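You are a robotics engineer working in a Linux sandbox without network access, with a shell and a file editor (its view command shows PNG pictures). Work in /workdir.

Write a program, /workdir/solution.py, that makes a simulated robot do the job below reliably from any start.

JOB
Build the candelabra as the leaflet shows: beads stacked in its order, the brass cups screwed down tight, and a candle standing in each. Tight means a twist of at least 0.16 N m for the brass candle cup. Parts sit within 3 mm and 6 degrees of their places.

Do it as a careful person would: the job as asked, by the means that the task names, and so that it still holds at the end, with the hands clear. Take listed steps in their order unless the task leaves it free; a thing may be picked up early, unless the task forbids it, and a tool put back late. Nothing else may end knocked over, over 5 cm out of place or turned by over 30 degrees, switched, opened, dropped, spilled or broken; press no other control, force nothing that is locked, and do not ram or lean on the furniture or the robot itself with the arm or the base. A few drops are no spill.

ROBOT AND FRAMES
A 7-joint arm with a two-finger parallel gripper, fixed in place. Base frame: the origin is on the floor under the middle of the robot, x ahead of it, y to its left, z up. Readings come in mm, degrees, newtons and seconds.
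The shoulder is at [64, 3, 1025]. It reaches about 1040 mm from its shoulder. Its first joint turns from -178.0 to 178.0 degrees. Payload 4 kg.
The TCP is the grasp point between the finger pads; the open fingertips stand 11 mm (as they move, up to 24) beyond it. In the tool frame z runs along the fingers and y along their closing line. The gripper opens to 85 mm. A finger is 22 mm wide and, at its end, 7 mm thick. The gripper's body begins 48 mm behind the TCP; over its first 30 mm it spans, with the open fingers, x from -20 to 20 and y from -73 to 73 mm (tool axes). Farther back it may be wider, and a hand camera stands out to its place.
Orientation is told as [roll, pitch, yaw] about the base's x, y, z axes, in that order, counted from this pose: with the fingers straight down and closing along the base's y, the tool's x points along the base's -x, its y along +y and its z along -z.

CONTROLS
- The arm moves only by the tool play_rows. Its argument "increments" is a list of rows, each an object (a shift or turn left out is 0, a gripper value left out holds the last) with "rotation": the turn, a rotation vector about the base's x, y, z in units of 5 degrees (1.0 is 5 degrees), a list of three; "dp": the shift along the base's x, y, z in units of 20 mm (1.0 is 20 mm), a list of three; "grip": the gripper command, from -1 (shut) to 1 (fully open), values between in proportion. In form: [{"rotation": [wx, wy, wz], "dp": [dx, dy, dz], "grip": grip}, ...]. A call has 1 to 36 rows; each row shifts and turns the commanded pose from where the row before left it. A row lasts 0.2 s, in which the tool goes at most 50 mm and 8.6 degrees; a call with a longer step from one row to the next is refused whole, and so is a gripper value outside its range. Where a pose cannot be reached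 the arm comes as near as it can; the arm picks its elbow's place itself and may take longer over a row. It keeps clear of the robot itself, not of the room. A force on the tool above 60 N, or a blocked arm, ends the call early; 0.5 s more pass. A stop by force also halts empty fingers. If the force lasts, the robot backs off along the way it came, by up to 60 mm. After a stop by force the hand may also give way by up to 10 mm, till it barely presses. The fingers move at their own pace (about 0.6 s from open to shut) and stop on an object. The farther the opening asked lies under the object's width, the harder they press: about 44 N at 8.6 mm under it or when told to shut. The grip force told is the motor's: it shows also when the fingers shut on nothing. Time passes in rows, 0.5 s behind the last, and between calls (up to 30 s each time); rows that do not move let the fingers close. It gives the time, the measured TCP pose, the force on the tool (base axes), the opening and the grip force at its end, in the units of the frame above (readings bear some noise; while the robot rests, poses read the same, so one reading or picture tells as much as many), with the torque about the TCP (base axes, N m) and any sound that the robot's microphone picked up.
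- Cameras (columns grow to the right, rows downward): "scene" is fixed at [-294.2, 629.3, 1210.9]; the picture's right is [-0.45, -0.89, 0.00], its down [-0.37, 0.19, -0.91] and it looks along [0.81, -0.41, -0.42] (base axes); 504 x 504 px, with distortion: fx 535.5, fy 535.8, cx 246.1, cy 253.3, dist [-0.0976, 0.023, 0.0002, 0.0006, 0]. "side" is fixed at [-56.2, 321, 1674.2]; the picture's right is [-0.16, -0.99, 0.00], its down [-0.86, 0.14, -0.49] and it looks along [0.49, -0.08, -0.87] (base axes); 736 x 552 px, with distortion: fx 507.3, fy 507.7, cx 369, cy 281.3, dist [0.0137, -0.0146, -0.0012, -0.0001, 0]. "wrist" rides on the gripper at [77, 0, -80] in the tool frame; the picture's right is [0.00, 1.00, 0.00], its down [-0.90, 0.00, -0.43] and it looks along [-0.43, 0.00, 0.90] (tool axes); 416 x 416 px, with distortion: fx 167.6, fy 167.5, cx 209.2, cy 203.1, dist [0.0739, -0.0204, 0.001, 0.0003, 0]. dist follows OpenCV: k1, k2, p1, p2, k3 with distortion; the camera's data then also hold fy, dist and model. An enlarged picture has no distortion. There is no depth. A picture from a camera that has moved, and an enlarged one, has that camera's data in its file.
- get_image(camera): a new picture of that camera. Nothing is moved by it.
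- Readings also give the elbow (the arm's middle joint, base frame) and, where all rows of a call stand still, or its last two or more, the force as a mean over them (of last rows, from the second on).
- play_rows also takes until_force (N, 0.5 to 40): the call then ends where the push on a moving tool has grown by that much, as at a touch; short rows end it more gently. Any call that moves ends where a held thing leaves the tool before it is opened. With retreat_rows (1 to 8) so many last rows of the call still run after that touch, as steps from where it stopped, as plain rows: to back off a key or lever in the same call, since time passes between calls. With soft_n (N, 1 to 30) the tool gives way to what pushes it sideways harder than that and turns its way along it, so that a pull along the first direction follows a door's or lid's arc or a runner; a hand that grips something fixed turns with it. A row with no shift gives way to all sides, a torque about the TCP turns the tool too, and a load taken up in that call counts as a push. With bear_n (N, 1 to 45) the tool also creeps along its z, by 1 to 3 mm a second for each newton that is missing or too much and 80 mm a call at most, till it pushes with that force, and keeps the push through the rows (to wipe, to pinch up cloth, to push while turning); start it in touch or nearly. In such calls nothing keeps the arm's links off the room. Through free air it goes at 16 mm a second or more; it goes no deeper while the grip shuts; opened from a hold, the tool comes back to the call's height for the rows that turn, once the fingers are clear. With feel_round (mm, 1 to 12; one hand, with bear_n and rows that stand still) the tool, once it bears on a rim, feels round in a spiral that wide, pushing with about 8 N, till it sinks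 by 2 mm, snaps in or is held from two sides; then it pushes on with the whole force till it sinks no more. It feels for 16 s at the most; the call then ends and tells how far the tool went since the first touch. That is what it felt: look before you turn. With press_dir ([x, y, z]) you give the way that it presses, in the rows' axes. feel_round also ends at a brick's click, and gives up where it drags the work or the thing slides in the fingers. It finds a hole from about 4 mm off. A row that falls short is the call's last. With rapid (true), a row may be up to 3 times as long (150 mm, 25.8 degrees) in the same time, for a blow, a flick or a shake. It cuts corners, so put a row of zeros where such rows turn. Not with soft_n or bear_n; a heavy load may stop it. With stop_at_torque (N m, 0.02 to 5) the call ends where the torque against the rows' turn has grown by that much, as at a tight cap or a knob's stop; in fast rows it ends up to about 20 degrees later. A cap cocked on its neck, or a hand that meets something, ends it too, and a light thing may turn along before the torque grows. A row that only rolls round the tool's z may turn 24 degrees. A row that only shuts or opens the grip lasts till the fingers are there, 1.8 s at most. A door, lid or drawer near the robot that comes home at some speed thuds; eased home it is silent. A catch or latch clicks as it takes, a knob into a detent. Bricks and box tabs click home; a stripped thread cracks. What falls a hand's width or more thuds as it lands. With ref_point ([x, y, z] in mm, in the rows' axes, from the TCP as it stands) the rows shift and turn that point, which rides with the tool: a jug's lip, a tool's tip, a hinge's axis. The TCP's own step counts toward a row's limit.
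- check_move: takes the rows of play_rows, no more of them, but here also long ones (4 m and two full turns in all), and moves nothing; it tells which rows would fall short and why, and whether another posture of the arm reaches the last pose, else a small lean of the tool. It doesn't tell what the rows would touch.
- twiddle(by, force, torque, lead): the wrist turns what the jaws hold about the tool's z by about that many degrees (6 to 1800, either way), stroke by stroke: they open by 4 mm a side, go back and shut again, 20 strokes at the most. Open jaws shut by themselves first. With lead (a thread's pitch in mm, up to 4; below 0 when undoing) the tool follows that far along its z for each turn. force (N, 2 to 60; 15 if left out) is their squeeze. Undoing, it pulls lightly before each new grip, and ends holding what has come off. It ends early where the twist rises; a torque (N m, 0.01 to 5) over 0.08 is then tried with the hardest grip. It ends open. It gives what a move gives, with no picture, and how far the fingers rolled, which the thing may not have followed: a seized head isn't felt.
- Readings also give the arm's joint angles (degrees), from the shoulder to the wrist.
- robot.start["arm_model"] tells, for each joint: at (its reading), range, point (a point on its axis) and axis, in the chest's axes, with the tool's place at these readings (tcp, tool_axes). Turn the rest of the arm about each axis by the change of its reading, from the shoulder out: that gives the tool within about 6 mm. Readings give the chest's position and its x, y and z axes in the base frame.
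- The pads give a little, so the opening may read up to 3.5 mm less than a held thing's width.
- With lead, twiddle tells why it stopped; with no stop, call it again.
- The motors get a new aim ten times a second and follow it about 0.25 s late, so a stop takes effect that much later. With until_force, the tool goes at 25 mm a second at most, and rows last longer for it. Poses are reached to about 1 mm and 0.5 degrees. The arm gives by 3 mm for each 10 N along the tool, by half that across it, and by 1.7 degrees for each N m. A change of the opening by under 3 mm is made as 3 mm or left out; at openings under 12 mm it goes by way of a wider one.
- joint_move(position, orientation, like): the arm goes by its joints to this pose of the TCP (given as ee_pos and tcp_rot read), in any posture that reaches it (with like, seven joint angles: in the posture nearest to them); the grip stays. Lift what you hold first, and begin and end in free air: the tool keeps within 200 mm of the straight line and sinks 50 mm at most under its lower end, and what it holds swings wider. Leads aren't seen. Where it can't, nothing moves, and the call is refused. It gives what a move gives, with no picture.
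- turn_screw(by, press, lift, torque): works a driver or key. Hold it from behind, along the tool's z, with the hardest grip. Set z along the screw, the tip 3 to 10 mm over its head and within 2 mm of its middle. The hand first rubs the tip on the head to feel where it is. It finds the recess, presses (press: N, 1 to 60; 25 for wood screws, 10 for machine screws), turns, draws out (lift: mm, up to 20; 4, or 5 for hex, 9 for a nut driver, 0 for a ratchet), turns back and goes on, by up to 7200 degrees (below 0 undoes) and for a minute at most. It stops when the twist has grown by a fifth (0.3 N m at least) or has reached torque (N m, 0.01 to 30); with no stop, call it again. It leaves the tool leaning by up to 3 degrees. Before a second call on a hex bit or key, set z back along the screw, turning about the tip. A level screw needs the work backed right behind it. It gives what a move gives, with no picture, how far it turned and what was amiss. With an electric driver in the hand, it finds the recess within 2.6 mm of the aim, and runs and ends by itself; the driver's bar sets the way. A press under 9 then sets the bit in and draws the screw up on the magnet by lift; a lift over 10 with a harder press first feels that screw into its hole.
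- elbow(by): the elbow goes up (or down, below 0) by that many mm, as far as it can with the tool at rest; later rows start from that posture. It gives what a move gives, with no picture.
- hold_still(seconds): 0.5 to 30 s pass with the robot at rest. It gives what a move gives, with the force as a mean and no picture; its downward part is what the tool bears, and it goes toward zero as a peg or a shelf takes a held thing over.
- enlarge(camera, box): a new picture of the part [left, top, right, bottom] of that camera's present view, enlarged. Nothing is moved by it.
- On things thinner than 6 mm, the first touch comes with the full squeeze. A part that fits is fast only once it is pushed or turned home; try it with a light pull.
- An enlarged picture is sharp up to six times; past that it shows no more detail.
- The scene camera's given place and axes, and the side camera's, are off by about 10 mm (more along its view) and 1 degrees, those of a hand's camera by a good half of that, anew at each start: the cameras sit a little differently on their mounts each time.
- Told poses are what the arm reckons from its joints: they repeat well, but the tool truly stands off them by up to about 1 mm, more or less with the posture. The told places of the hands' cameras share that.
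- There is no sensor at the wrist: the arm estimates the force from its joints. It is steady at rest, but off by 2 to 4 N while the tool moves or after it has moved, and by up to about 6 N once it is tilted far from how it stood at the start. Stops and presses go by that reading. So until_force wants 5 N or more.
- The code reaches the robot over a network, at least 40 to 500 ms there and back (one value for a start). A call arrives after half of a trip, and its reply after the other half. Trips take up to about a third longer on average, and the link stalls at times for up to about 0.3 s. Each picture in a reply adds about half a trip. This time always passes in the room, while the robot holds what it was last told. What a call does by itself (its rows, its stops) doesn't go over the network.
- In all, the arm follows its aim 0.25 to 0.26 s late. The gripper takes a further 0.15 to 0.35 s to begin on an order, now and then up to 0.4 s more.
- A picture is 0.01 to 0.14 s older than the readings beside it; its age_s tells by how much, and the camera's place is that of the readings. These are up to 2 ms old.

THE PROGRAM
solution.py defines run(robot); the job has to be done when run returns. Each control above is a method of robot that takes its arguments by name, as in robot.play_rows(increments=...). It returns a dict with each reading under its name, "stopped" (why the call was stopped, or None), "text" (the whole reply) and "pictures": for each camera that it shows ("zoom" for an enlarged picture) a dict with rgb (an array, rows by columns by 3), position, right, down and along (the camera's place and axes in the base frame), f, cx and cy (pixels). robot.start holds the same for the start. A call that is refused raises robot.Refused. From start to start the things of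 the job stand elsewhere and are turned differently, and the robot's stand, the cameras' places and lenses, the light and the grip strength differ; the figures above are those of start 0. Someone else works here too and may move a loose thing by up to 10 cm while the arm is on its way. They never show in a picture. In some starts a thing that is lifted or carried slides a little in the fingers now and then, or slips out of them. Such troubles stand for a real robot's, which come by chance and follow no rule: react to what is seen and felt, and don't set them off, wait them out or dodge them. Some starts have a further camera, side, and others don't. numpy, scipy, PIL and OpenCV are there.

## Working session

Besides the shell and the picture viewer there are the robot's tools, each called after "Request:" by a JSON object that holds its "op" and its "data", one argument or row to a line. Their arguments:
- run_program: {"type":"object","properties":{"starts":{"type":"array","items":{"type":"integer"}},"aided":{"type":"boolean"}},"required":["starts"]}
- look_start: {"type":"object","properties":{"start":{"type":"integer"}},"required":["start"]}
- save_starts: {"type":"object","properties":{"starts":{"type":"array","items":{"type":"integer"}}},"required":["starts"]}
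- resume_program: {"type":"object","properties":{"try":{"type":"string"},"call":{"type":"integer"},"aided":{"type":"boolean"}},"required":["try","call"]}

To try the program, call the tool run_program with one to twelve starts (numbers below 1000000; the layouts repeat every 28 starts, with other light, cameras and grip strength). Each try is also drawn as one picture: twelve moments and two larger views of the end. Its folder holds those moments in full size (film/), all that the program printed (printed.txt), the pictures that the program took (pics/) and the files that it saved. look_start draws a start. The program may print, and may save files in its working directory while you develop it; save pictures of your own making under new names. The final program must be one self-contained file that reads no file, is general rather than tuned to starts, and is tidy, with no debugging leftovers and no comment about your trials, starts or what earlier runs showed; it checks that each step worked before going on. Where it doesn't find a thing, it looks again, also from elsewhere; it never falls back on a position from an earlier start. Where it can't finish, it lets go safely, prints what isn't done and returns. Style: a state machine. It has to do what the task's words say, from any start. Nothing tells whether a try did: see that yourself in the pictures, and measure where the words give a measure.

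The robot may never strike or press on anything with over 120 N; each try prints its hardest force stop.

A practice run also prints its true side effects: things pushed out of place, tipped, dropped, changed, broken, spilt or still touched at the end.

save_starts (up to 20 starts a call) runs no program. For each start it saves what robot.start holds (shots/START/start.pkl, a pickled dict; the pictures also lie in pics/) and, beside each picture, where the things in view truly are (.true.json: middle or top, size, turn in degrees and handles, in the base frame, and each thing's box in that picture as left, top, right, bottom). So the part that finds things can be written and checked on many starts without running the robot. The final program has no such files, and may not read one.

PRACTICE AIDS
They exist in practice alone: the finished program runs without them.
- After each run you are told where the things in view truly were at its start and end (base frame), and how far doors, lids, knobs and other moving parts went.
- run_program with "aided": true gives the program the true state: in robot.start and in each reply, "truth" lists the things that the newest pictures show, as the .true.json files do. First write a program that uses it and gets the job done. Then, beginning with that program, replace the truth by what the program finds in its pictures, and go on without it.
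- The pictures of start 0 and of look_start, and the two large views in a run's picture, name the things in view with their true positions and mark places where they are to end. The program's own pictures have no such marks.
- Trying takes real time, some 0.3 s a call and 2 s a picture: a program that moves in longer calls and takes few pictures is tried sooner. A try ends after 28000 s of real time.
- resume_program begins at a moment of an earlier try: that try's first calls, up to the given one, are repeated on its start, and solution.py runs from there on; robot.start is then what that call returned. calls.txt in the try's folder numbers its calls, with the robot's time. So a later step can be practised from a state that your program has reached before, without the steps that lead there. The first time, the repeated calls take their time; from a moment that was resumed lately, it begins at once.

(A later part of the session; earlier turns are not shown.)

```bash
cd /workdir; ls; wc -l src/*.py; cat mk.sh; ls runs | tail -20
```

```text
__pycache__
dev
mk.sh
pics
runs
shots
solution.py
src
start0
tmp
  126 src/a_geometry.py
   89 src/b_kit.py
   87 src/c_camera.py
  148 src/d_fit.py
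  236 src/e_arm.py
  124 src/f_charts.py
  106 src/g_world.py
  130 src/h_base.py
  201 src/i_find.py
  227 src/j_plan.py
  494 src/k_job.py
 1968 total
#!/bin/bash
# mk.sh dev|final
cd /workdir
if [ "$1" = final ]; then cat src/*.py | grep -v '^ *note(' > solution.py; else cat src/*.py dev/hook.py > solution.py; fi
python -m py_compile solution.py && wc -l solution.py
019_start3
019_start4
019_start5
019_start6
019_start7
019_start8
019_start9
020_start7
021_start0
021_start1
021_start10
021_start14
021_start15
021_start18
021_start19
021_start23
021_start24
021_start3
021_start5
021_start6
```

```bash
cd /workdir; cat src/k_job.py
```

```text
# ----------------------------------------------------------------------------- the job

TRIES_PER_STEP = 12
TIGHT = 0.24          # N m; the job asks for 0.16
LEAD = THREAD_PITCH / (2 * np.pi)
FIRST_THREAD = 2.2    # how far a cup slips over its rod before the threads meet


@dataclass
class Step:
    """One part's place: its rod, and the height of its centre over the base."""

    rod: str
    name: str
    shape: Shape
    height: float
    part: Part = None

    def __str__(self):
        return f"{self.name} on the {self.rod} rod"

    @property
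    def done(self):
        return self.part is not None and self.part.placed

    def seat(self, base):
        return base @ Pose([RODS[self.rod][0], 0, self.height])

    def site(self, base):
        entry = CUP_DEPTH if self.shape is CANDLE else RODS[self.rod][1] - self.height - self.shape.bottom
        return Site(variants(self.shape, self.seat(base)), base.axis, entry)


def leaflet_steps():
    kinds = [(rod, f"{colour} {name}", BEADS[name]) for rod, colour, name in THREADING]
    kinds += [(rod, name, shape) for name, shape in (("cup", CUP), ("candle", CANDLE)) for rod in RODS]
    level, steps = dict.fromkeys(RODS, 0.0), []
    for rod, name, shape in kinds:
        steps.append(Step(rod, name, shape, level[rod] - CUP_DEPTH * (shape is CANDLE) - shape.bottom))
        level[rod] = steps[-1].height + shape.top
    return steps


class Job:
    """The state machine: each state does one thing, checks it, and returns the next state."""

    def __init__(self, robot):
        self.arm, self.world, self.steps = Arm(robot), World(), leaflet_steps()
        self.pattern = None
        self.step = self.part = None      # what is being worked on
        self.views = []                   # the latest pictures of it
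        self.holding = False
        self.hold = None                  # the tool in the part's frame
        self.site = self.placing = None   # where the part is going, and how
        self.turned = None                # how far a cup has been turned since it was set on its rod
        self.last_place = None            # where to begin a search
        self.way_out = None               # the pose to back off to from close quarters
        self.tries = self.misses = self.inspections = 0

    def run(self):
        state = self.survey
        while state:
            try:
                state = state()
            except (Trouble, self.arm.robot.Refused) as trouble:
                print(f"{state.__name__}, {self.step or 'at the start'}: {trouble}")
                self.tries += 1
                state = None if state == self.leave else self.recover
        left = [str(step) for step in self.steps if not step.done]
        print("Not done: " + ", ".join(left) if left else "The candelabra is built.")

    # ---- moving and looking

    def room(self, without=None):
        return Room(self.world, without, self.hold.local(self.part.shape.corners) if self.holding else None)

    def travel(self, goal, opening=None):
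        room, openings = self.room(), {self.arm.opening, opening or self.arm.opening}
        self.arm.travel(goal, lambda tool: min(room.clearance(tool, width) for width in openings), opening)

    def back_off(self):
        if self.way_out:
            goal, self.way_out = self.way_out, None
            self.arm.move(goal)

    def look_at(self, point, distance, radius, subject=None):
        """Add a picture of point from a side that it wasn't seen from yet."""
        self.travel(next_viewpoint(self.arm, self.room(), point, distance, self.views, Room(self.world, subject)),
                    None if self.holding else FULL_OPENING)
        self.views.append(self.arm.picture(point, radius))

    def scan(self, sway):
        """Picture the whole mat from a row of stations that sway to and fro across it."""
        mat, views = self.world.mat, []
        downward = tool_rotation(azimuth(mat.R[:, 1]), 22 * DEG)
        stations = [mat.apply([x, sway * (-1) ** k, 0]) for k, x in enumerate(np.linspace(390, -390, 7))]
        for point in stations[::1 if mat.local(self.arm.tool.p)[0] > 0 else -1]:
            pose = self.arm.within_reach(aimed(downward, point, 400))
            if pose and self.room().clearance(pose, FULL_OPENING) > 20:
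                self.travel(pose, FULL_OPENING)
                views += [self.arm.picture(point, 255), self.arm.picture(point)]
        return views

    # ---- states: getting to know the table

    def survey(self):
        """Find the mat from high up, and the base from a scan of the mat."""
        arm, world = self.arm, self.world
        world.mat = world.base = world.leaflet = None
        arm.move(Pose([*arm.tool.p[:2], max(arm.tool.p[2], arm.shoulder[2] + 65)], arm.tool.R), FULL_OPENING)
        overview = []
        for way in (np.array([50, 5, -40]) + 4 * self.tries * (-1) ** self.tries) * DEG:
            if not arm.jump(Pose(arm.shoulder + 500 * heading(way) + 190 * UP, tool_rotation(way, 25 * DEG))):
                raise Trouble("can't get an overview")
            overview.append(arm.picture(arm.tool.p - 400 * UP))
        arm.balance = white_balance(overview)
        for view in overview:
            view.balance = np.float32(arm.balance)
        world.mat = find_mat(overview, arm.shoulder)
        self.views = overview + self.scan(35.0)
        world.base = find_base([view for view in self.views if view.enlarged], world.mat)
        world.leaflet = find_leaflet(self.views, world.mat)
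        return self.calibrate

    def calibrate(self):
        """Calibrate the camera on the base, then measure the base, the mat and the leaflet and find the parts."""
        arm, world, scanned = self.arm, self.world, self.views[3:]
        poses = viewpoints(arm, self.room(), world.base.p, (250, 290, 330))
        poses = [pose for pose in poses if pose.p[2] > world.base.p[2] + 150 and slant(pose, world.base.p) < 42 * DEG]
        close = []
        for pose in sorted(varied(poses, world.base.p, 6), key=lambda pose: arm.coordinates(pose)[5]):
            self.travel(pose)
            close.append(arm.picture(world.base.p + 15 * UP, 175))
        views = close + [view for view in scanned if view.enlarged]
        base = fit_base(close, calibrate(views, world.base)[1])
        arm.mount, top = calibrate(views, base, outer_feet(close, base))
        world.base = fit_base(close, top)
        for view in self.views:
            view.pose = view.told @ arm.mount
        world.mat = fit_mat(scanned, Pose([*world.mat.p[:2], world.base.p[2] - BASE_HEIGHT], world.mat.R))
        world.leaflet = find_leaflet(self.views + close, world.mat)
        take_stock(scanned, world, world.mat.p, TABLE_REACH)
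        self.pattern = Pattern(close, world.base)
        note('base', world.base.p, world.base.axis, azimuth(world.base.R[:, 0]) / DEG, 'mount', arm.mount.offset_from(Pose()) / [1, 1, 1, DEG, DEG, DEG])
        return self.choose

    # ---- states: getting hold of a part

    def choose(self):
        """Take up the next step of the leaflet."""
        self.tries = self.misses = 0
        self.last_place = self.turned = None
        self.step = next((step for step in self.steps if not step.done), None)
        if self.step is None:
            return self.inspect
        loose = [part for part in self.world.parts if part.name == self.step.name and not part.placed]
        self.part = self.step.part = min(loose, key=lambda part: norm(part.pose.p - self.world.base.p)
                                         if part.pose else np.inf)
        return self.look

    def look(self):
        """Measure the part, and whatever lies round it, from two sides."""
        part = self.part
        if not part.pose:
            return self.search
        self.last_place, self.views = part.pose.p, []
        for _ in range(2):
            self.look_at(self.last_place, 170 + 2 * part.shape.size, 125, part)
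        if part not in take_stock(self.views, self.world, self.last_place, 115):
            part.pose = None
            raise Trouble("it isn't where it was")
        self.world.level_with(part)
        if norm(part.pose.p - self.last_place) > 50:
            raise Trouble("it has been moved")
        return self.pick

    def search(self):
        """Look for a missing part round its last place, and then over the whole table."""
        if self.last_place is not None:
            centre, self.last_place, self.views = self.last_place, None, []
            for _ in range(2):
                self.look_at(centre, 340, 230)
            take_stock(self.views, self.world, centre, 220)
        if not self.part.pose:
            take_stock(self.scan((40.0 + 10 * self.tries) * (-1) ** self.tries), self.world,
                       self.world.mat.p, TABLE_REACH)
        if not self.part.pose:
            raise Trouble("it isn't found")
        return self.look

    def pick(self):
        """Take the part so that it can go to its place, or else so that it can be set down better."""
        arm, part, shape = self.arm, self.part, self.part.shape
        room, place = self.room(part), self.step.site(self.world.base)
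        direct = [] if shape is CUP and part.pose.axis[2] < 0.7 else [place]
        for self.site in itertools.chain(direct, spare_sites(arm, room, shape)):
            grasp = plan_grasp(arm, room, shape, part.pose, self.site)
            if grasp:
                break
        else:
            raise Trouble("the hand can't get at it")
        note('grasp', grasp.cost, np.degrees(np.arctan2(grasp.hold.axis[1], -grasp.hold.axis[2])), grasp.hold.p, self.site.entry)
        tool = grasp.part @ grasp.skew @ grasp.hold
        self.travel(tool.shifted(-tool.axis * standoff(shape)), grasp.opening)
        lying = self.confirm(grasp.part) @ grasp.skew
        tool = lying @ grasp.hold
        tool = tool.shifted(UP * max(0, 1 - room.headroom(tool.apply(box_corners(*hand_boxes(shape.width))))))
        self.way_out = tool.shifted(-tool.axis * standoff(shape))
        arm.move(self.way_out)
        arm.touch(tool, 9.0)
        if norm(arm.tool.p - tool.p) > 2.5:
            raise Trouble("the hand met something on the way in")
        arm.jaws(0.0)
        if not self.gripped():
            raise Trouble(f"the jaws closed to {arm.opening:.1f} mm")
        self.holding, self.hold = True, Pose((lying.inverse() @ arm.tool).p * [0, 1, 1], grasp.hold.R)
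        on_rod = norm(place.poses[0].local(lying.p)[:2]) < 5
        part.pose, self.way_out = None, None
        arm.move(arm.aim.shifted(place.up * (place.entry + 10) if on_rod else UP * 35), step=12.0)
        return self.carry

    def confirm(self, pose):
        """The part's pose with one more picture, from just over it; it must not have moved meanwhile."""
        def hidden(view, points):
            return behind_hand(view, points) | self.world.in_rack(points)

        shape, colour = self.part.shape, self.part.colour
        view = self.arm.picture(pose.p, 1.6 * shape.size)
        prior = stiffness(pose, 2.0, 1.0, 3 * DEG, 3 * DEG if shape.sides else 1e-3)
        fit = refine(shape, colour, pose, self.views + [view], (2, 1.5, 1, 1, 0.8), prior, hidden)
        support = refine(shape, colour, fit.pose, [view], (1.5,), prior, hidden).support
        note('confirm', support, fit.pose.p, fit.pose.offset_from(pose) / [1, 1, 1, DEG, DEG, DEG])
        if support < 0.3:
            raise Trouble("it has been moved")
        return fit.pose

    def gripped(self):
        return self.arm.squeeze > 5 and -3.8 < self.arm.opening - self.part.shape.width < 2

    # ---- states: bringing it to its place

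    def carry(self):
        """Bring the part over its site, and line it up with it."""
        arm, shape, aside = self.arm, self.part.shape, not self.site.entry
        for _ in range(5):
            if not aside:
                self.site = self.step.site(self.world.base)
            self.placing = best_placing(arm, Room(self.world), shape, self.hold, self.site)
            if not self.placing:
                return self.set_aside
            self.travel(self.over_seat(self.site.entry + HOVER))
            planned = self.over_seat(0.0)
            self.measure_hold()
            if not aside:
                self.placing.seat = self.find_base_again() @ self.placing.seat
            change = self.over_seat(0.0).offset_from(planned)
            if norm(change[:3]) < 4 and norm(change[3:]) < 5 * DEG:
                self.way_out = self.over_seat(max(self.site.entry + HOVER, standoff(shape)))
                return self.set_down if aside else {CUP: self.mount, CANDLE: self.stand}.get(shape, self.thread)
        raise Trouble("it doesn't stay put in the fingers")

    def set_aside(self):
        """Find a spare site for a part that can't go to its place as it is held."""
        room = Room(self.world)
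        for self.site in spare_sites(self.arm, room, self.part.shape):
            if best_placing(self.arm, room, self.part.shape, self.hold, self.site):
                return self.carry
        return self.put_down

    def over_seat(self, height):
        """The tool pose that holds the part so far over its seat."""
        return (self.placing.seat @ self.hold).shifted(self.site.up * height)

    def height(self):
        """How far over its seat the held part is."""
        return (self.arm.tool.p - self.over_seat(0.0).p) @ self.site.up

    def measure_hold(self):
        """See how the part sits in the fingers."""
        shape = self.part.shape
        expected = self.arm.tool @ self.hold.inverse()
        view = self.arm.picture(expected.p, 1.5 * shape.size)
        fit = fit_held(shape, self.part.colour, expected, view) if self.gripped() else None
        if not fit:
            raise Trouble("it isn't seen in the fingers")
        self.hold = fit.pose.inverse() @ view.tool

    def find_base_again(self):
        """See where the base stands now; returns how it has moved."""
        world, pattern, before = self.world, self.pattern, self.world.base
        self.views = [self.arm.picture(before.p, 165)]
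        base = pattern.locate(self.views, pattern.base, 10.0, 0.5)
        note('base', base and base.offset_from(pattern.base) / [1, 1, 1, DEG, DEG, DEG])
        if not base or norm(base.offset_from(pattern.base) * [1, 1, 1, 150, 150, 150]) > 4:
            for _ in range(2):
                self.look_at(before.p, 340, 280)
            base = pattern.locate(self.views, pattern.base, 130.0, 20.0)
            if not base:
                raise Trouble("the base isn't seen")
            pattern.base = base
        world.base = base
        for step in self.steps:
            if step.done:
                step.part.pose = step.seat(base)
        return base @ before.inverse()

    def enter(self, depth, least):
        """Lower the part into its way in by up to depth; after misses, aim a little to one side after another."""
        arm, entry = self.arm, self.site.entry
        if self.misses > 1:
            self.placing.seat = self.placing.seat.shifted(heading(2.4 * self.misses) * np.sqrt(self.misses))
        arm.settle(self.over_seat(entry + 4))
        arm.touch(arm.aim.shifted(-self.site.up * (4 + depth)), 6.0, step=1.2)
        note('entered', entry - self.height())
        if not self.gripped():
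            raise Trouble("it has slipped out")
        if entry - self.height() < least:
            self.misses += 1
            raise Trouble(f"it stopped {entry - self.height():.1f} mm into its way in")

    def thread(self):
        """Slide the bead down its rod as far as the hand can follow."""
        self.enter(7.0, 5.5)
        self.arm.touch(self.over_seat(self.placing.drop + 0.3), 8.0, step=5.0)
        if self.site.entry - self.height() < min(10, self.site.entry - 3):
            raise Trouble("it jams on the rod")
        return self.let_go

    def stand(self):
        """Slide the candle into its cup, down to the bottom."""
        self.enter(8.0, 6.5)
        self.arm.touch(self.over_seat(-3.0), 7.0, step=1.5)
        note('stood', self.height())
        if self.height() > 3.5:
            raise Trouble("it doesn't go down into the cup")
        return self.let_go

    def mount(self):
        """Set the cup on the end of its rod."""
        self.enter(6.0, 1.0)
        self.holding, self.part.pose, self.turned = False, self.placing.seat, 0.0
        return self.screw

    def screw(self):
        """Screw the cup down, briskly while its thread is sure to run free, till two strokes in a row end tight."""
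        free_run, tight = (self.site.entry - FIRST_THREAD) / LEAD, False
        while self.turned < 2 * free_run:
            brisk = not tight and self.turned < free_run - 10 * DEG
            angle = min(self.placing.stroke, free_run - self.turned if brisk else np.inf)
            went = self.twist(angle, (8 if brisk else 1 if tight else 2) * DEG)
            note('twist', angle / DEG, went / DEG, self.turned / DEG)
            if tight and went < 8 * DEG:
                return self.let_go
            tight = went < angle
            self.arm.jaws(CUP.width + RELEASE)
            self.arm.follow([self.round_cup(back, 0.0) for back in spaced(went, 0, 8 * DEG)[1:]])
        self.turned = None
        raise Trouble("it doesn't get tight")

    def round_cup(self, angle, lead):
        """The tool pose at the cup's present height, turned clockwise by angle from the start of a stroke."""
        height = max(self.site.entry - FIRST_THREAD - LEAD * self.turned - lead * angle, 0.0)
        return self.over_seat(height).spun(self.placing.seat, -angle)

    def twist(self, angle, step):
        """Grip the cup and turn it by angle; returns how far it went before the twist rose to tight."""
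        arm = self.arm
        arm.jaws(0.0)
        if not self.gripped():
            self.turned = self.part.pose = None
            raise Trouble("it isn't on the rod")
        stop = arm.play([self.round_cup(a, LEAD) for a in spaced(0, angle, step)[1:]], stop_at_torque=TIGHT)
        if stop:
            rolled = -turn_vector(arm.tool.R @ self.over_seat(0.0).R.T) @ self.site.up
            angle = min(wrap(rolled - angle / 2) + angle / 2, angle - DEG)
        self.turned += angle
        if stop and "torque" not in stop:
            raise Trouble(stop)
        return angle

    def regrip(self):
        """Bring the open hand back round a cup that is on its rod."""
        way_out = self.over_seat(standoff(CUP))
        self.travel(way_out, CUP.width + RELEASE)
        self.way_out = way_out
        if self.arm.touch(self.round_cup(0.0, 0.0), 9.0):
            self.turned = self.part.pose = None
            raise Trouble("the hand met something on the way in")
        return self.screw

    def set_down(self):
        """Lower the part onto its spare site."""
        self.arm.move(self.over_seat(6.0))
        self.arm.touch(self.over_seat(-2.5), 6.0, step=1.5)
        return self.let_go

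    def put_down(self):
        """Lower the part, as it is held, onto the freest bit of the mat."""
        arm, shape = self.arm, self.part.shape
        spot = next(spare_sites(arm, Room(self.world), shape)).poses[0].p
        tool = Pose(spot + 110 * UP, tool_rotation(azimuth(spot - arm.shoulder) + np.pi / 2))
        self.travel(tool)
        self.way_out, self.site = tool, Site([], UP)
        arm.touch(tool.shifted(-130 * UP), 6.0, step=2.5)
        self.placing = Placing(0.0, arm.tool @ self.hold.inverse(), 0.0, 0.0)
        return self.let_go

    def let_go(self):
        """Open the jaws and back off."""
        self.arm.jaws(self.part.shape.width + RELEASE)
        self.holding, self.part.pose = False, self.placing.seat
        if self.turned is not None:
            self.way_out = self.arm.aim.shifted(self.site.up * standoff(CUP))
        self.back_off()
        if self.site.entry:
            return self.check
        self.tries += 1
        return self.recover

    def check(self):
        """See that the part is at its place; if it sits on its rod in some other way, take it again."""
        part, shape, site = self.part, self.part.shape, self.step.site(self.world.base)
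        seat = site.poses[0]
        self.views = [self.arm.picture(seat.p, 2 * shape.size)]
        while True:
            pose = fit_seated(shape, part.colour, seat, self.views)
            if pose and in_place(shape, pose, seat):
                part.pose, part.placed = seat, True
                print(f"done: {self.step}")
                return self.choose
            if len(self.views) > 3:
                break
            self.look_at(seat.p, 170 + 2 * shape.size, 2 * shape.size + site.entry / 2, part)
        part.pose = fit_seated(shape, part.colour, seat, self.views, spaced(0, site.entry, 6))
        self.last_place = seat.p
        if not part.pose or self.tries >= TRIES_PER_STEP:
            raise Trouble("it isn't at its place")
        self.tries += 2
        return self.regrip if shape is CUP else self.pick

    # ---- states: mending and ending

    def recover(self):
        """Back off, and go on from where the part now is."""
        arm, spent = self.arm, self.tries >= TRIES_PER_STEP
        if self.pattern is None or self.step is None or self.tries > TRIES_PER_STEP + 2:
            return self.survey if self.pattern is None and not spent else self.leave
        if self.holding and self.gripped():
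            self.back_off()
            return self.put_down if spent else self.carry
        over_seat = self.holding and norm(self.step.seat(self.world.base).local(arm.tool.p)[:2]) < 30
        if self.holding:
            self.holding, self.last_place = False, np.r_[arm.tool.p[:2], self.world.mat.p[2]]
        if self.way_out or over_seat:
            arm.jaws(max(arm.opening, self.part.shape.width + RELEASE))
            if self.turned is not None:
                self.way_out = arm.aim.shifted(self.site.up * standoff(CUP))
            self.back_off()
        if spent:
            return self.leave
        return self.regrip if self.turned is not None else self.check if over_seat else self.look

    def inspect(self):
        """See that the candles still stand in their cups, and take up again what doesn't."""
        base, self.views = self.world.base, []
        self.inspections += 1
        middle = base.apply(UP * self.steps[-2].height)
        while len(self.views) < 4:
            self.look_at(middle, 260, 170)
            amiss = [step for step in self.steps[-len(RODS):]
                     if not fit_seated(CANDLE, step.part.colour, step.seat(base), self.views)]
            if not amiss:
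                return self.leave
        for step in amiss:
            step.part.pose, step.part.placed = None, False
        return self.choose if self.inspections < 3 else self.leave

    def leave(self):
        """Let go of whatever is still held, just where it is, and lift the hand clear."""
        arm = self.arm
        if self.holding:
            self.way_out, self.holding = arm.aim, False
            arm.touch(arm.aim.shifted(UP * (self.world.mat.p[2] - arm.aim.p[2])), 6.0, step=2.5)
            arm.jaws(self.part.shape.width + RELEASE)
        self.back_off()
        if self.world.mat:
            above = Pose([*arm.tool.p[:2], max(arm.tool.p[2], self.world.mat.p[2] + 350)], arm.tool.R)
            self.travel(arm.within_reach(above) or arm.aim)


def run(robot):
    Job(robot).run()
```

```bash
cd /workdir; cat src/a_geometry.py src/b_kit.py src/e_arm.py
```

```text
"""Build the bead candelabra: thread the beads, screw on the cups, stand the candles in them.

Everything is measured with the wrist camera, which the program calibrates on the patterned
base. Lengths are in mm and angles in radians unless a name says otherwise.
"""
import functools
import itertools
from dataclasses import dataclass

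import cv2
import numpy as np
from scipy.optimize import least_squares
from scipy.spatial.transform import Rotation

# ----------------------------------------------------------------------------- geometry

X_AXIS, Y_AXIS, UP = np.eye(3)
DEG = np.pi / 180


def norm(v):
    return np.linalg.norm(v, axis=-1)


def unit(v):
    v = np.asarray(v, float)
    return v / np.maximum(norm(v), 1e-12)[..., None]


def wrap(angle, period=2 * np.pi):
    return (angle + period / 2) % period - period / 2


def heading(angle):
    return np.array([np.cos(angle), np.sin(angle), 0.0])


def azimuth(v):
    return np.arctan2(v[1], v[0])


def angle_between(a, b):
    return np.arccos(np.clip(unit(a) @ unit(b), -1, 1))


def turn(vector):
    """The rotation matrix of a rotation vector."""
    return cv2.Rodrigues(np.asarray(vector, float))[0]


def turn_vector(R):
    return Rotation.from_matrix(R).as_rotvec()


def swing(a, b):
    """The shortest rotation that takes direction a to direction b."""
    axis = np.cross(a, b)
    if norm(axis) < 1e-9:
        axis = np.cross(a, X_AXIS if abs(a[0]) < 0.9 else Y_AXIS)
    return turn(unit(axis) * angle_between(a, b))


class Pose:
    """A rigid placement: position p and rotation R."""

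    def __init__(self, p=(0, 0, 0), R=None):
        self.p = np.array(p, float)
        self.R = np.eye(3) if R is None else R

    @property
    def axis(self):
        return self.R[:, 2]

    def __matmul__(self, other):
        return Pose(self.p + self.R @ other.p, self.R @ other.R)

    def inverse(self):
        return Pose(-self.R.T @ self.p, self.R.T)

    def apply(self, points):
        return np.asarray(points, float) @ self.R.T + self.p

    def local(self, points):
        return (np.asarray(points, float) - self.p) @ self.R

    def shifted(self, shift):
        return Pose(self.p + shift, self.R)

    def nudged(self, step):
        """Shifted by step[:3] and turned about its own position by step[3:]."""
        return Pose(self.p + step[:3], turn(step[3:]) @ self.R)

    def spun(self, about, angle):
        """Turned round the z axis of another pose."""
        return about @ Pose(R=turn(UP * angle)) @ about.inverse() @ self

    def offset_from(self, other):
        return np.r_[self.p - other.p, turn_vector(self.R @ other.R.T)]


def crossing(a, a_rays, b, b_rays):
    """Where rays from a come nearest to their partners from b, and how near."""
    across = np.cross(a_rays, b_rays)
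    run = np.einsum("ij,ij->i", np.cross(b - a, b_rays), across) / np.einsum("ij,ij->i", across, across)
    return a + a_rays * run[:, None], abs(unit(across) @ (b - a))


def ring(radius, z, count, phase=0.0):
    a = phase + np.arange(count) * 2 * np.pi / count
    return np.c_[radius * np.cos(a), radius * np.sin(a), np.full(count, float(z))]


def grid(*axes):
    return np.stack(np.meshgrid(*axes, indexing="ij"), -1).reshape(-1, len(axes))


def spaced(low, high, step):
    return np.linspace(low, high, max(2, int(np.ceil(abs(high - low) / step)) + 1))


BOX_CORNERS = grid(*[[False, True]] * 3)


def ramp(x, low, high):
    return np.clip((x - low) / (high - low), 0, 1)


# ----------------------------------------------------------------------------- the kit

class Solid:
    """A rigid thing made of convex pieces, each given by its corners."""

    sides, holes = 0, ()

    def __init__(self, *pieces):
        self.pieces, self.corners = pieces, np.concatenate(pieces)
        self.size = norm(self.corners).max()


class Shape(Solid):
    """A convex part, given by its outline (radius, z) about its bore; sides > 0 makes a prism.

    holes are (radius, z, facing, dark) circles, seen from the end that they face.
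    grip_band is the stretch of z where the jaws can take it; flips tells whether its ends are alike.
    rests are the tilts of its bore, in degrees, at which it can lie on a table.
    """

    def __init__(self, outline, grip_band, sides=0, holes=(), flips=True, rests=(0, 90)):
        self.outline = np.array(outline, float)
        self.grip_band, self.sides, self.holes, self.flips, self.rests = grip_band, sides, holes, flips, rests
        self.bottom, self.top = self.outline[0, 1], self.outline[-1, 1]
        self.width = 2 * self.outline[:, 0].max()
        count, phase = (sides, np.pi / sides) if sides else (40, 0.0)
        self.radius = self.width / 2 / np.cos(phase)
        self.rings = [ring(r / np.cos(phase), z, count, phase) for r, z in self.outline]
        super().__init__(np.concatenate(self.rings))
        self.skin = self.surface(4.0)

    def surface(self, step):
        """Points spread over the surface, as a round body."""
        points = []
        outline = np.r_[[[0, self.bottom]], self.outline * [2 * self.radius / self.width, 1], [[0, self.top]]]
        for a, b in zip(outline, outline[1:]):
            for t in spaced(0, 1, step / norm(b - a))[1:]:
                r, z = a + (b - a) * t
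                points.append(ring(r, z, max(1, int(2 * np.pi * r / step))))
        return np.concatenate(points)


def bead_shape(outline, grip_band, sides=0, **more):
    depth = outline[-1][1] - 1.6
    return Shape(outline, grip_band, sides, [(4.6, depth, 1, True), (4.6, -depth, -1, True)], **more)


CONE = bead_shape([(21.2, -12), (22, -11), (22, -3.8), (11, 12)], (-11, -4), flips=False, rests=(0, 90, 125, 180))
BALL = bead_shape([(np.sqrt(17.5 ** 2 - z * z), z) for z in np.linspace(-14, 14, 11)], (-3, 3))
DISC = bead_shape([(21.5, -8), (23, -3.5), (23, 3.5), (21.5, 8)], (-4, 4))
CUBE = bead_shape([(14, -13), (15, -12), (15, 12), (14, 13)], (-12, 12), 4)
HEXAGON = bead_shape([(18, -10), (19, -9), (19, 9), (18, 10)], (-9, 9), 6)
CUP = Shape([(9, -17), (14.45, -11.5), (14.45, 16.4), (13.8, 17)], (-6, 16),
            holes=[(11.4, 16, 1, False), (4, -17, -1, True)], flips=False, rests=(0, 90, 180))
CANDLE = Shape([(10, -52), (11, -50.5), (11, 42), (8.6, 47), (3.3, 51.5)], (8, 42), flips=False)
CANDLE.skin = np.r_[CANDLE.skin, [[0, 0, 57], [0, 0, 62]]]     # the wick
CUP_DEPTH, THREAD_PITCH = 20.3, 1.25

BEADS = {"cone": CONE, "ball": BALL, "disc": DISC, "cube": CUBE, "hexagon": HEXAGON}

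# Each rod's place along the base and its height.
RODS = {"short": (-100.0, 75.0), "medium": (100.0, 93.0), "tall": (0.0, 125.0)}

ROD_SET = Solid(*[np.r_[ring(4, 0, 16), ring(4, height - 1, 16), ring(3.2, height, 16)] + place * X_AXIS
                  for place, height in RODS.values()])

# The leaflet's steps 2 to 6.
THREADING = [
    ("short", "teal", "cone"), ("tall", "purple", "hexagon"), ("medium", "red", "cone"),
    ("short", "yellow", "ball"), ("tall", "pink", "ball"), ("medium", "yellow", "cube"),
    ("short", "red", "disc"), ("tall", "green", "cube"), ("medium", "blue", "disc"),
    ("tall", "orange", "disc"), ("medium", "white", "hexagon"),
    ("tall", "blue", "ball"),
]

BASE_SIZE, BASE_HEIGHT = (310.0, 80.0), 32.0
MAT_SIZE, MAT_THICKNESS = (800.0, 340.0), 10.0
RACK_SIZE, RACK_HEIGHT, RACK_DEPTH, RACK_PITCH = (162.0, 42.0), 20.0, 16.0, 55.0
LEAFLET_SIZE, LEAFLET_LEAN = (470.0, 330.0), 60 * DEG
TABLE_REACH = 575.0     # the hand keeps within this of the mat's middle, along the mat

# Hue in degrees, its tolerance, the least and the most saturation; white has no hue.
COLOURS = {
    "red": (358, 9, 0.42, 1), "orange": (22, 9, 0.45, 1), "brass": (39, 13, 0.36, 1), "yellow": (49, 9, 0.40, 1),
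    "green": (128, 22, 0.25, 1), "teal": (178, 17, 0.28, 1), "blue": (222, 14, 0.36, 1),
    "purple": (270, 17, 0.25, 1), "pink": (335, 13, 0.20, 1),
    "wax": (46, 15, 0.095, 0.195), "wood": (38, 14, 0.10, 0.36), "white": None,
}

# ----------------------------------------------------------------------------- the arm and its hand

TOOL_DOWN = np.diag([-1.0, 1.0, -1.0])
CAMERA_LEAN = 25.48 * DEG
CAMERA = Pose([76.95, 0, -79.6], np.array([[0, 1, 0], [-np.cos(CAMERA_LEAN), 0, -np.sin(CAMERA_LEAN)],
                                           [-np.sin(CAMERA_LEAN), 0, np.cos(CAMERA_LEAN)]]).T)
FULL_OPENING = 85.0
FELL_SHORT = "the move fell short"


def fingertip(opening):
    """How far the fingertips stand beyond the TCP."""
    return np.sqrt(57.5 ** 2 - (opening / 2 - 5.5) ** 2) - 33


@functools.lru_cache(256)
def hand_boxes(opening):
    """The low and the high corners of the hand's boxes in the tool frame.

    The first eight are the fingers, and the last three lie behind the camera.
    """
    inner, tip = opening / 2, fingertip(opening)
    finger = [((-11, inner, tip - 38), (11, inner + 7.5, tip)),
              ((-8, inner + 7, tip - 38), (8, inner + 14, tip - 6)),
              ((-14, inner - 1, tip - 55), (14, inner + 32, tip - 38)),
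              ((-20, min(inner, 10), -102), (20, max(inner + 32, 56 + 0.2 * opening), tip - 55 - 0.12 * opening))]
    mirrored = [((a[0], -b[1], a[2]), (b[0], -a[1], b[2])) for a, b in finger]
    body = [((-20, -40, -102), (20, 40, -48)),
            ((-55, -19, -126), (-28, 19, -79)),
            ((-42, -42, -320), (42, 42, -100)),
            ((62, -15, -120), (100, 15, -78)),
            ((30, -46, -170), (80, 46, -108))]
    return np.array(finger + mirrored + body, float).transpose(1, 0, 2)


def box_corners(low, high):
    return np.where(BOX_CORNERS[:, None], high, low).reshape(-1, 3)


def box_distance(points, low, high):
    """How near the points come to the boxes."""
    return norm(np.maximum(np.maximum(low - points[:, None], points[:, None] - high), 0)).min(initial=np.inf)


def tool_rotation(camera_side, lean=0.0):
    """The tool pointing down with its camera toward camera_side, then leaned so that the camera rises."""
    return turn(UP * (camera_side - np.pi)) @ TOOL_DOWN @ turn(Y_AXIS * lean)


def aimed(R, point, distance):
    """The tool pose with this rotation from which the camera sees point at that distance, clear of the fingers."""
    camera = Pose(R=R) @ CAMERA
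    return Pose(point - distance * camera.R @ unit([0, -0.12, 1]) - camera.p, R)


class Trouble(Exception):
    """A step did not go as planned."""


class Arm:
    """Moves and readings, and a model of what the arm can reach with its elbow up."""

    def __init__(self, robot):
        self.robot = robot
        start, model = robot.start, robot.start["arm_model"]
        points = np.array(model["point"])
        self.shoulder = np.array(start["chest position"]) + [points[0, 0], points[0, 1], points[1, 2]]
        self.upper, self.lower = norm(points[3] - points[1]), norm(points[5] - points[3])
        self.hand = norm(model["tcp"] - points[5])
        self.lens = start["pictures"]["wrist"]
        self.mount, self.balance = Pose(), np.ones(3)
        self.read(start)

    def read(self, reply):
        """Take over a reply's readings; aim is the commanded pose, tool the measured one."""
        turned = Rotation.from_euler("xyz", reply["tcp_rot"], degrees=True).as_matrix()
        self.aim = self.tool = Pose(reply["ee_pos"], turned @ TOOL_DOWN)
        self.joints = np.array(reply["joint angles"]) * DEG
        self.opening, self.squeeze = reply["grip_width"], reply["gripper_force"]
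        return reply

    def posture(self, tool):
        """The joint angles for this pose, or None where the wrist is out of reach."""
        wrist = tool.p - self.hand * tool.axis - self.shoulder
        span = norm(wrist)
        if not 270 < span < self.upper + self.lower - 8:
            return None
        elbow = np.arccos((span ** 2 - self.upper ** 2 - self.lower ** 2) / (2 * self.upper * self.lower))
        lift = np.arctan2(norm(wrist[:2]), wrist[2]) - np.arctan2(
            self.lower * np.sin(elbow), self.upper + self.lower * np.cos(elbow))
        M = (turn(UP * azimuth(wrist)) @ turn(Y_AXIS * (lift + elbow))).T @ tool.R
        return np.array([azimuth(wrist), lift, 0, elbow, -np.arctan2(M[1, 2], M[0, 2]),
                         np.arccos(np.clip(M[2, 2], -1, 1)), -np.arctan2(-M[2, 1], M[2, 0])])

    def reaches(self, tool, roll=142 * DEG):
        q = self.posture(tool)
        return (q is not None and q[1] > -12 * DEG and abs(q[4]) < 90 * DEG
                and 15 * DEG < q[5] < 110 * DEG and abs(q[6]) < roll)

    def within_reach(self, tool):
        """This pose, leaned toward or away from the robot as little as it takes; None if that is no help."""
        hinge = np.cross(unit((tool.p - self.shoulder) * [1, 1, 0]), UP)
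        for degrees in sorted(range(-40, 41), key=abs):
            leaned = Pose(tool.p, turn(hinge * degrees * DEG) @ tool.R)
            if self.reaches(leaned, np.pi):
                return leaned
        return None

    def coordinates(self, tool, roll=0.0):
        """Position, lean (two values) and a spin that doesn't wrap within the last joint's range."""
        lean = swing(-UP, tool.axis)
        facing = azimuth(tool.p - self.shoulder - self.hand * tool.axis) + roll
        return np.r_[tool.p, turn_vector(lean)[:2], facing + wrap(azimuth(lean.T @ tool.R[:, 0]) - facing)]

    def leg(self, a, b):
        """The poses from coordinates a to b, or None where one is out of reach."""
        count = int(max(norm(b[:3] - a[:3]) / 42, (norm(b[3:5] - a[3:5]) + abs(b[5] - a[5])) / (8 * DEG))) + 1
        poses = [self.within_reach(Pose(c[:3], turn([c[3], c[4], 0]) @ tool_rotation(c[5])))
                 for c in np.linspace(a, b, count + 1)[1:]]
        return poses if all(poses) else None

    def route(self, goal, room):
        """The lowest way to goal (up, across, down) on which room(pose), the clearance, is enough."""
        a, b = self.coordinates(self.aim, self.joints[6]), self.coordinates(goal)
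        tight = min(room(self.aim), room(goal), 4.0) - 1.5
        wanted = 22.0 if norm(b[:3] - a[:3]) > 40 or norm(b[3:] - a[3:]) > 20 * DEG else tight
        best, best_room = None, tight
        for height in min(a[2], b[2]) + np.arange(0, 400, 25):
            over_a, over_b = (np.r_[c[:2], max(c[2], height), c[3:]] for c in (a, b))
            rise = self.leg(a, over_a) if height > a[2] else []
            sink = self.leg(over_b, b) if height > b[2] else []
            across = self.leg(over_a, over_b)
            if None in (rise, across, sink):
                continue
            least = min(map(room, (rise or [self.aim])[-1:] + across))
            if least > best_room and all(room(pose) > tight for pose in rise + sink):
                best, best_room = rise + rise[-1:] + across + across[-1:] * bool(sink) + sink, least
                if least >= wanted:
                    break
        if best is None:
            raise Trouble("no free way")
        return best

    def play(self, poses, opening=None, step=45.0, **options):
        """Go through these poses, and set the jaws half way; returns why a stop ended the move early, or None."""
        path = [self.aim]
        for pose in poses:
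            offset, start = pose.offset_from(path[-1]), path[-1]
            count = int(max(norm(offset[:3]) / step, norm(offset[3:]) / (8.3 * DEG))) + 1
            path += [start.nudged(offset * (k + 1) / count) for k in range(count)]
        for first in range(1, len(path), 36):
            chunk = [self.aim] + path[first:first + 36]
            offsets = [b.offset_from(a) for a, b in zip(chunk, chunk[1:])]
            rows = [{"dp": (o[:3] / 20).tolist(), "rotation": (o[3:] / (5 * DEG)).tolist()} for o in offsets]
            if opening is not None:
                rows[len(rows) // 2]["grip"] = float(np.clip(2 * opening / FULL_OPENING - 1, -1, 1))
            reply = self.read(self.robot.play_rows(increments=rows, **options))
            if reply["stopped"]:
                return reply["stopped"]
            if any(key.startswith("out of reach") for key in reply):
                return FELL_SHORT
            miss = self.tool.offset_from(chunk[-1])
            self.aim = chunk[-1].nudged(0.25 * miss) if norm(miss[:3]) < 2.5 else chunk[-1]
        return None

    def follow(self, poses, opening=None, step=25.0):
        """A move through these poses that has to run to its end."""
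        stop = self.play(poses, opening, step)
        if stop:
            raise Trouble(stop)

    def move(self, pose, opening=None, step=25.0):
        self.follow([pose], opening, step)

    def settle(self, pose):
        """Move to pose, then make up for what the arm missed it by."""
        self.move(pose, step=12.0)
        miss = pose.offset_from(self.tool)
        if 0.3 < norm(miss[:3]) < 3:
            self.move(self.aim.nudged(miss))

    def touch(self, pose, force, step=4.0):
        """A straight move that ends at a touch; tells whether it did."""
        stop = self.play([pose], step=step, until_force=force)
        if stop and "force" not in stop:
            raise Trouble(stop)
        return stop is not None

    def travel(self, goal, room, opening=None):
        for _ in range(3):
            self.raise_elbow(35 * DEG)
            stop = self.play(self.route(goal, room), opening)
            if stop is None:
                return
            if stop != FELL_SHORT:
                break
            self.raise_elbow(0.0)
        raise Trouble(stop)

    def raise_elbow(self, slack):
        """Bring the elbow back on top once it has drifted aside by more than slack."""
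        if abs(self.joints[2] * np.sin(self.joints[3])) > slack:
            self.read(self.robot.elbow(by=250))

    def jump(self, goal):
        """Go to goal by the joints, in the usual posture; tells whether that was possible."""
        angles = Rotation.from_matrix(goal.R @ TOOL_DOWN).as_euler("xyz", degrees=True)
        try:
            self.read(self.robot.joint_move(position=goal.p.tolist(), orientation=angles.tolist(),
                                            like=(self.posture(goal) / DEG).tolist()))
        except self.robot.Refused:
            return False
        return norm(self.tool.p - goal.p) < 10

    def jaws(self, opening):
        self.play([self.aim], opening)

    def picture(self, point, radius=None):
        """A wrist picture of what is at point, enlarged to the radius round it if one is given."""
        if radius is None:
            picture = self.robot.get_image(camera="wrist")["pictures"]["wrist"]
        else:
            lens, side = self.lens, self.lens["rgb"].shape[0]
            local = (self.tool @ CAMERA @ self.mount).local(point)
            flat = local[:2] / local[2]
            k1, k2 = lens["dist"][:2]
            middle = [lens["cx"], lens["cy"]] + lens["f"] * flat * (1 + k1 * flat @ flat + k2 * (flat @ flat) ** 2)
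            half = np.clip(lens["f"] * radius / local[2] * (1 + 0.5 * flat @ flat), side / 12, side / 2)
            middle = np.clip(middle, half, side - half)
            box = np.round(np.r_[middle - half, middle + half]).astype(int).tolist()
            picture = self.robot.enlarge(camera="wrist", box=box)["pictures"]["zoom"]
        view = View(picture, self.mount, self.balance)
        view.tool, view.opening, view.subject = view.told @ CAMERA.inverse(), self.opening, point
        return view
```

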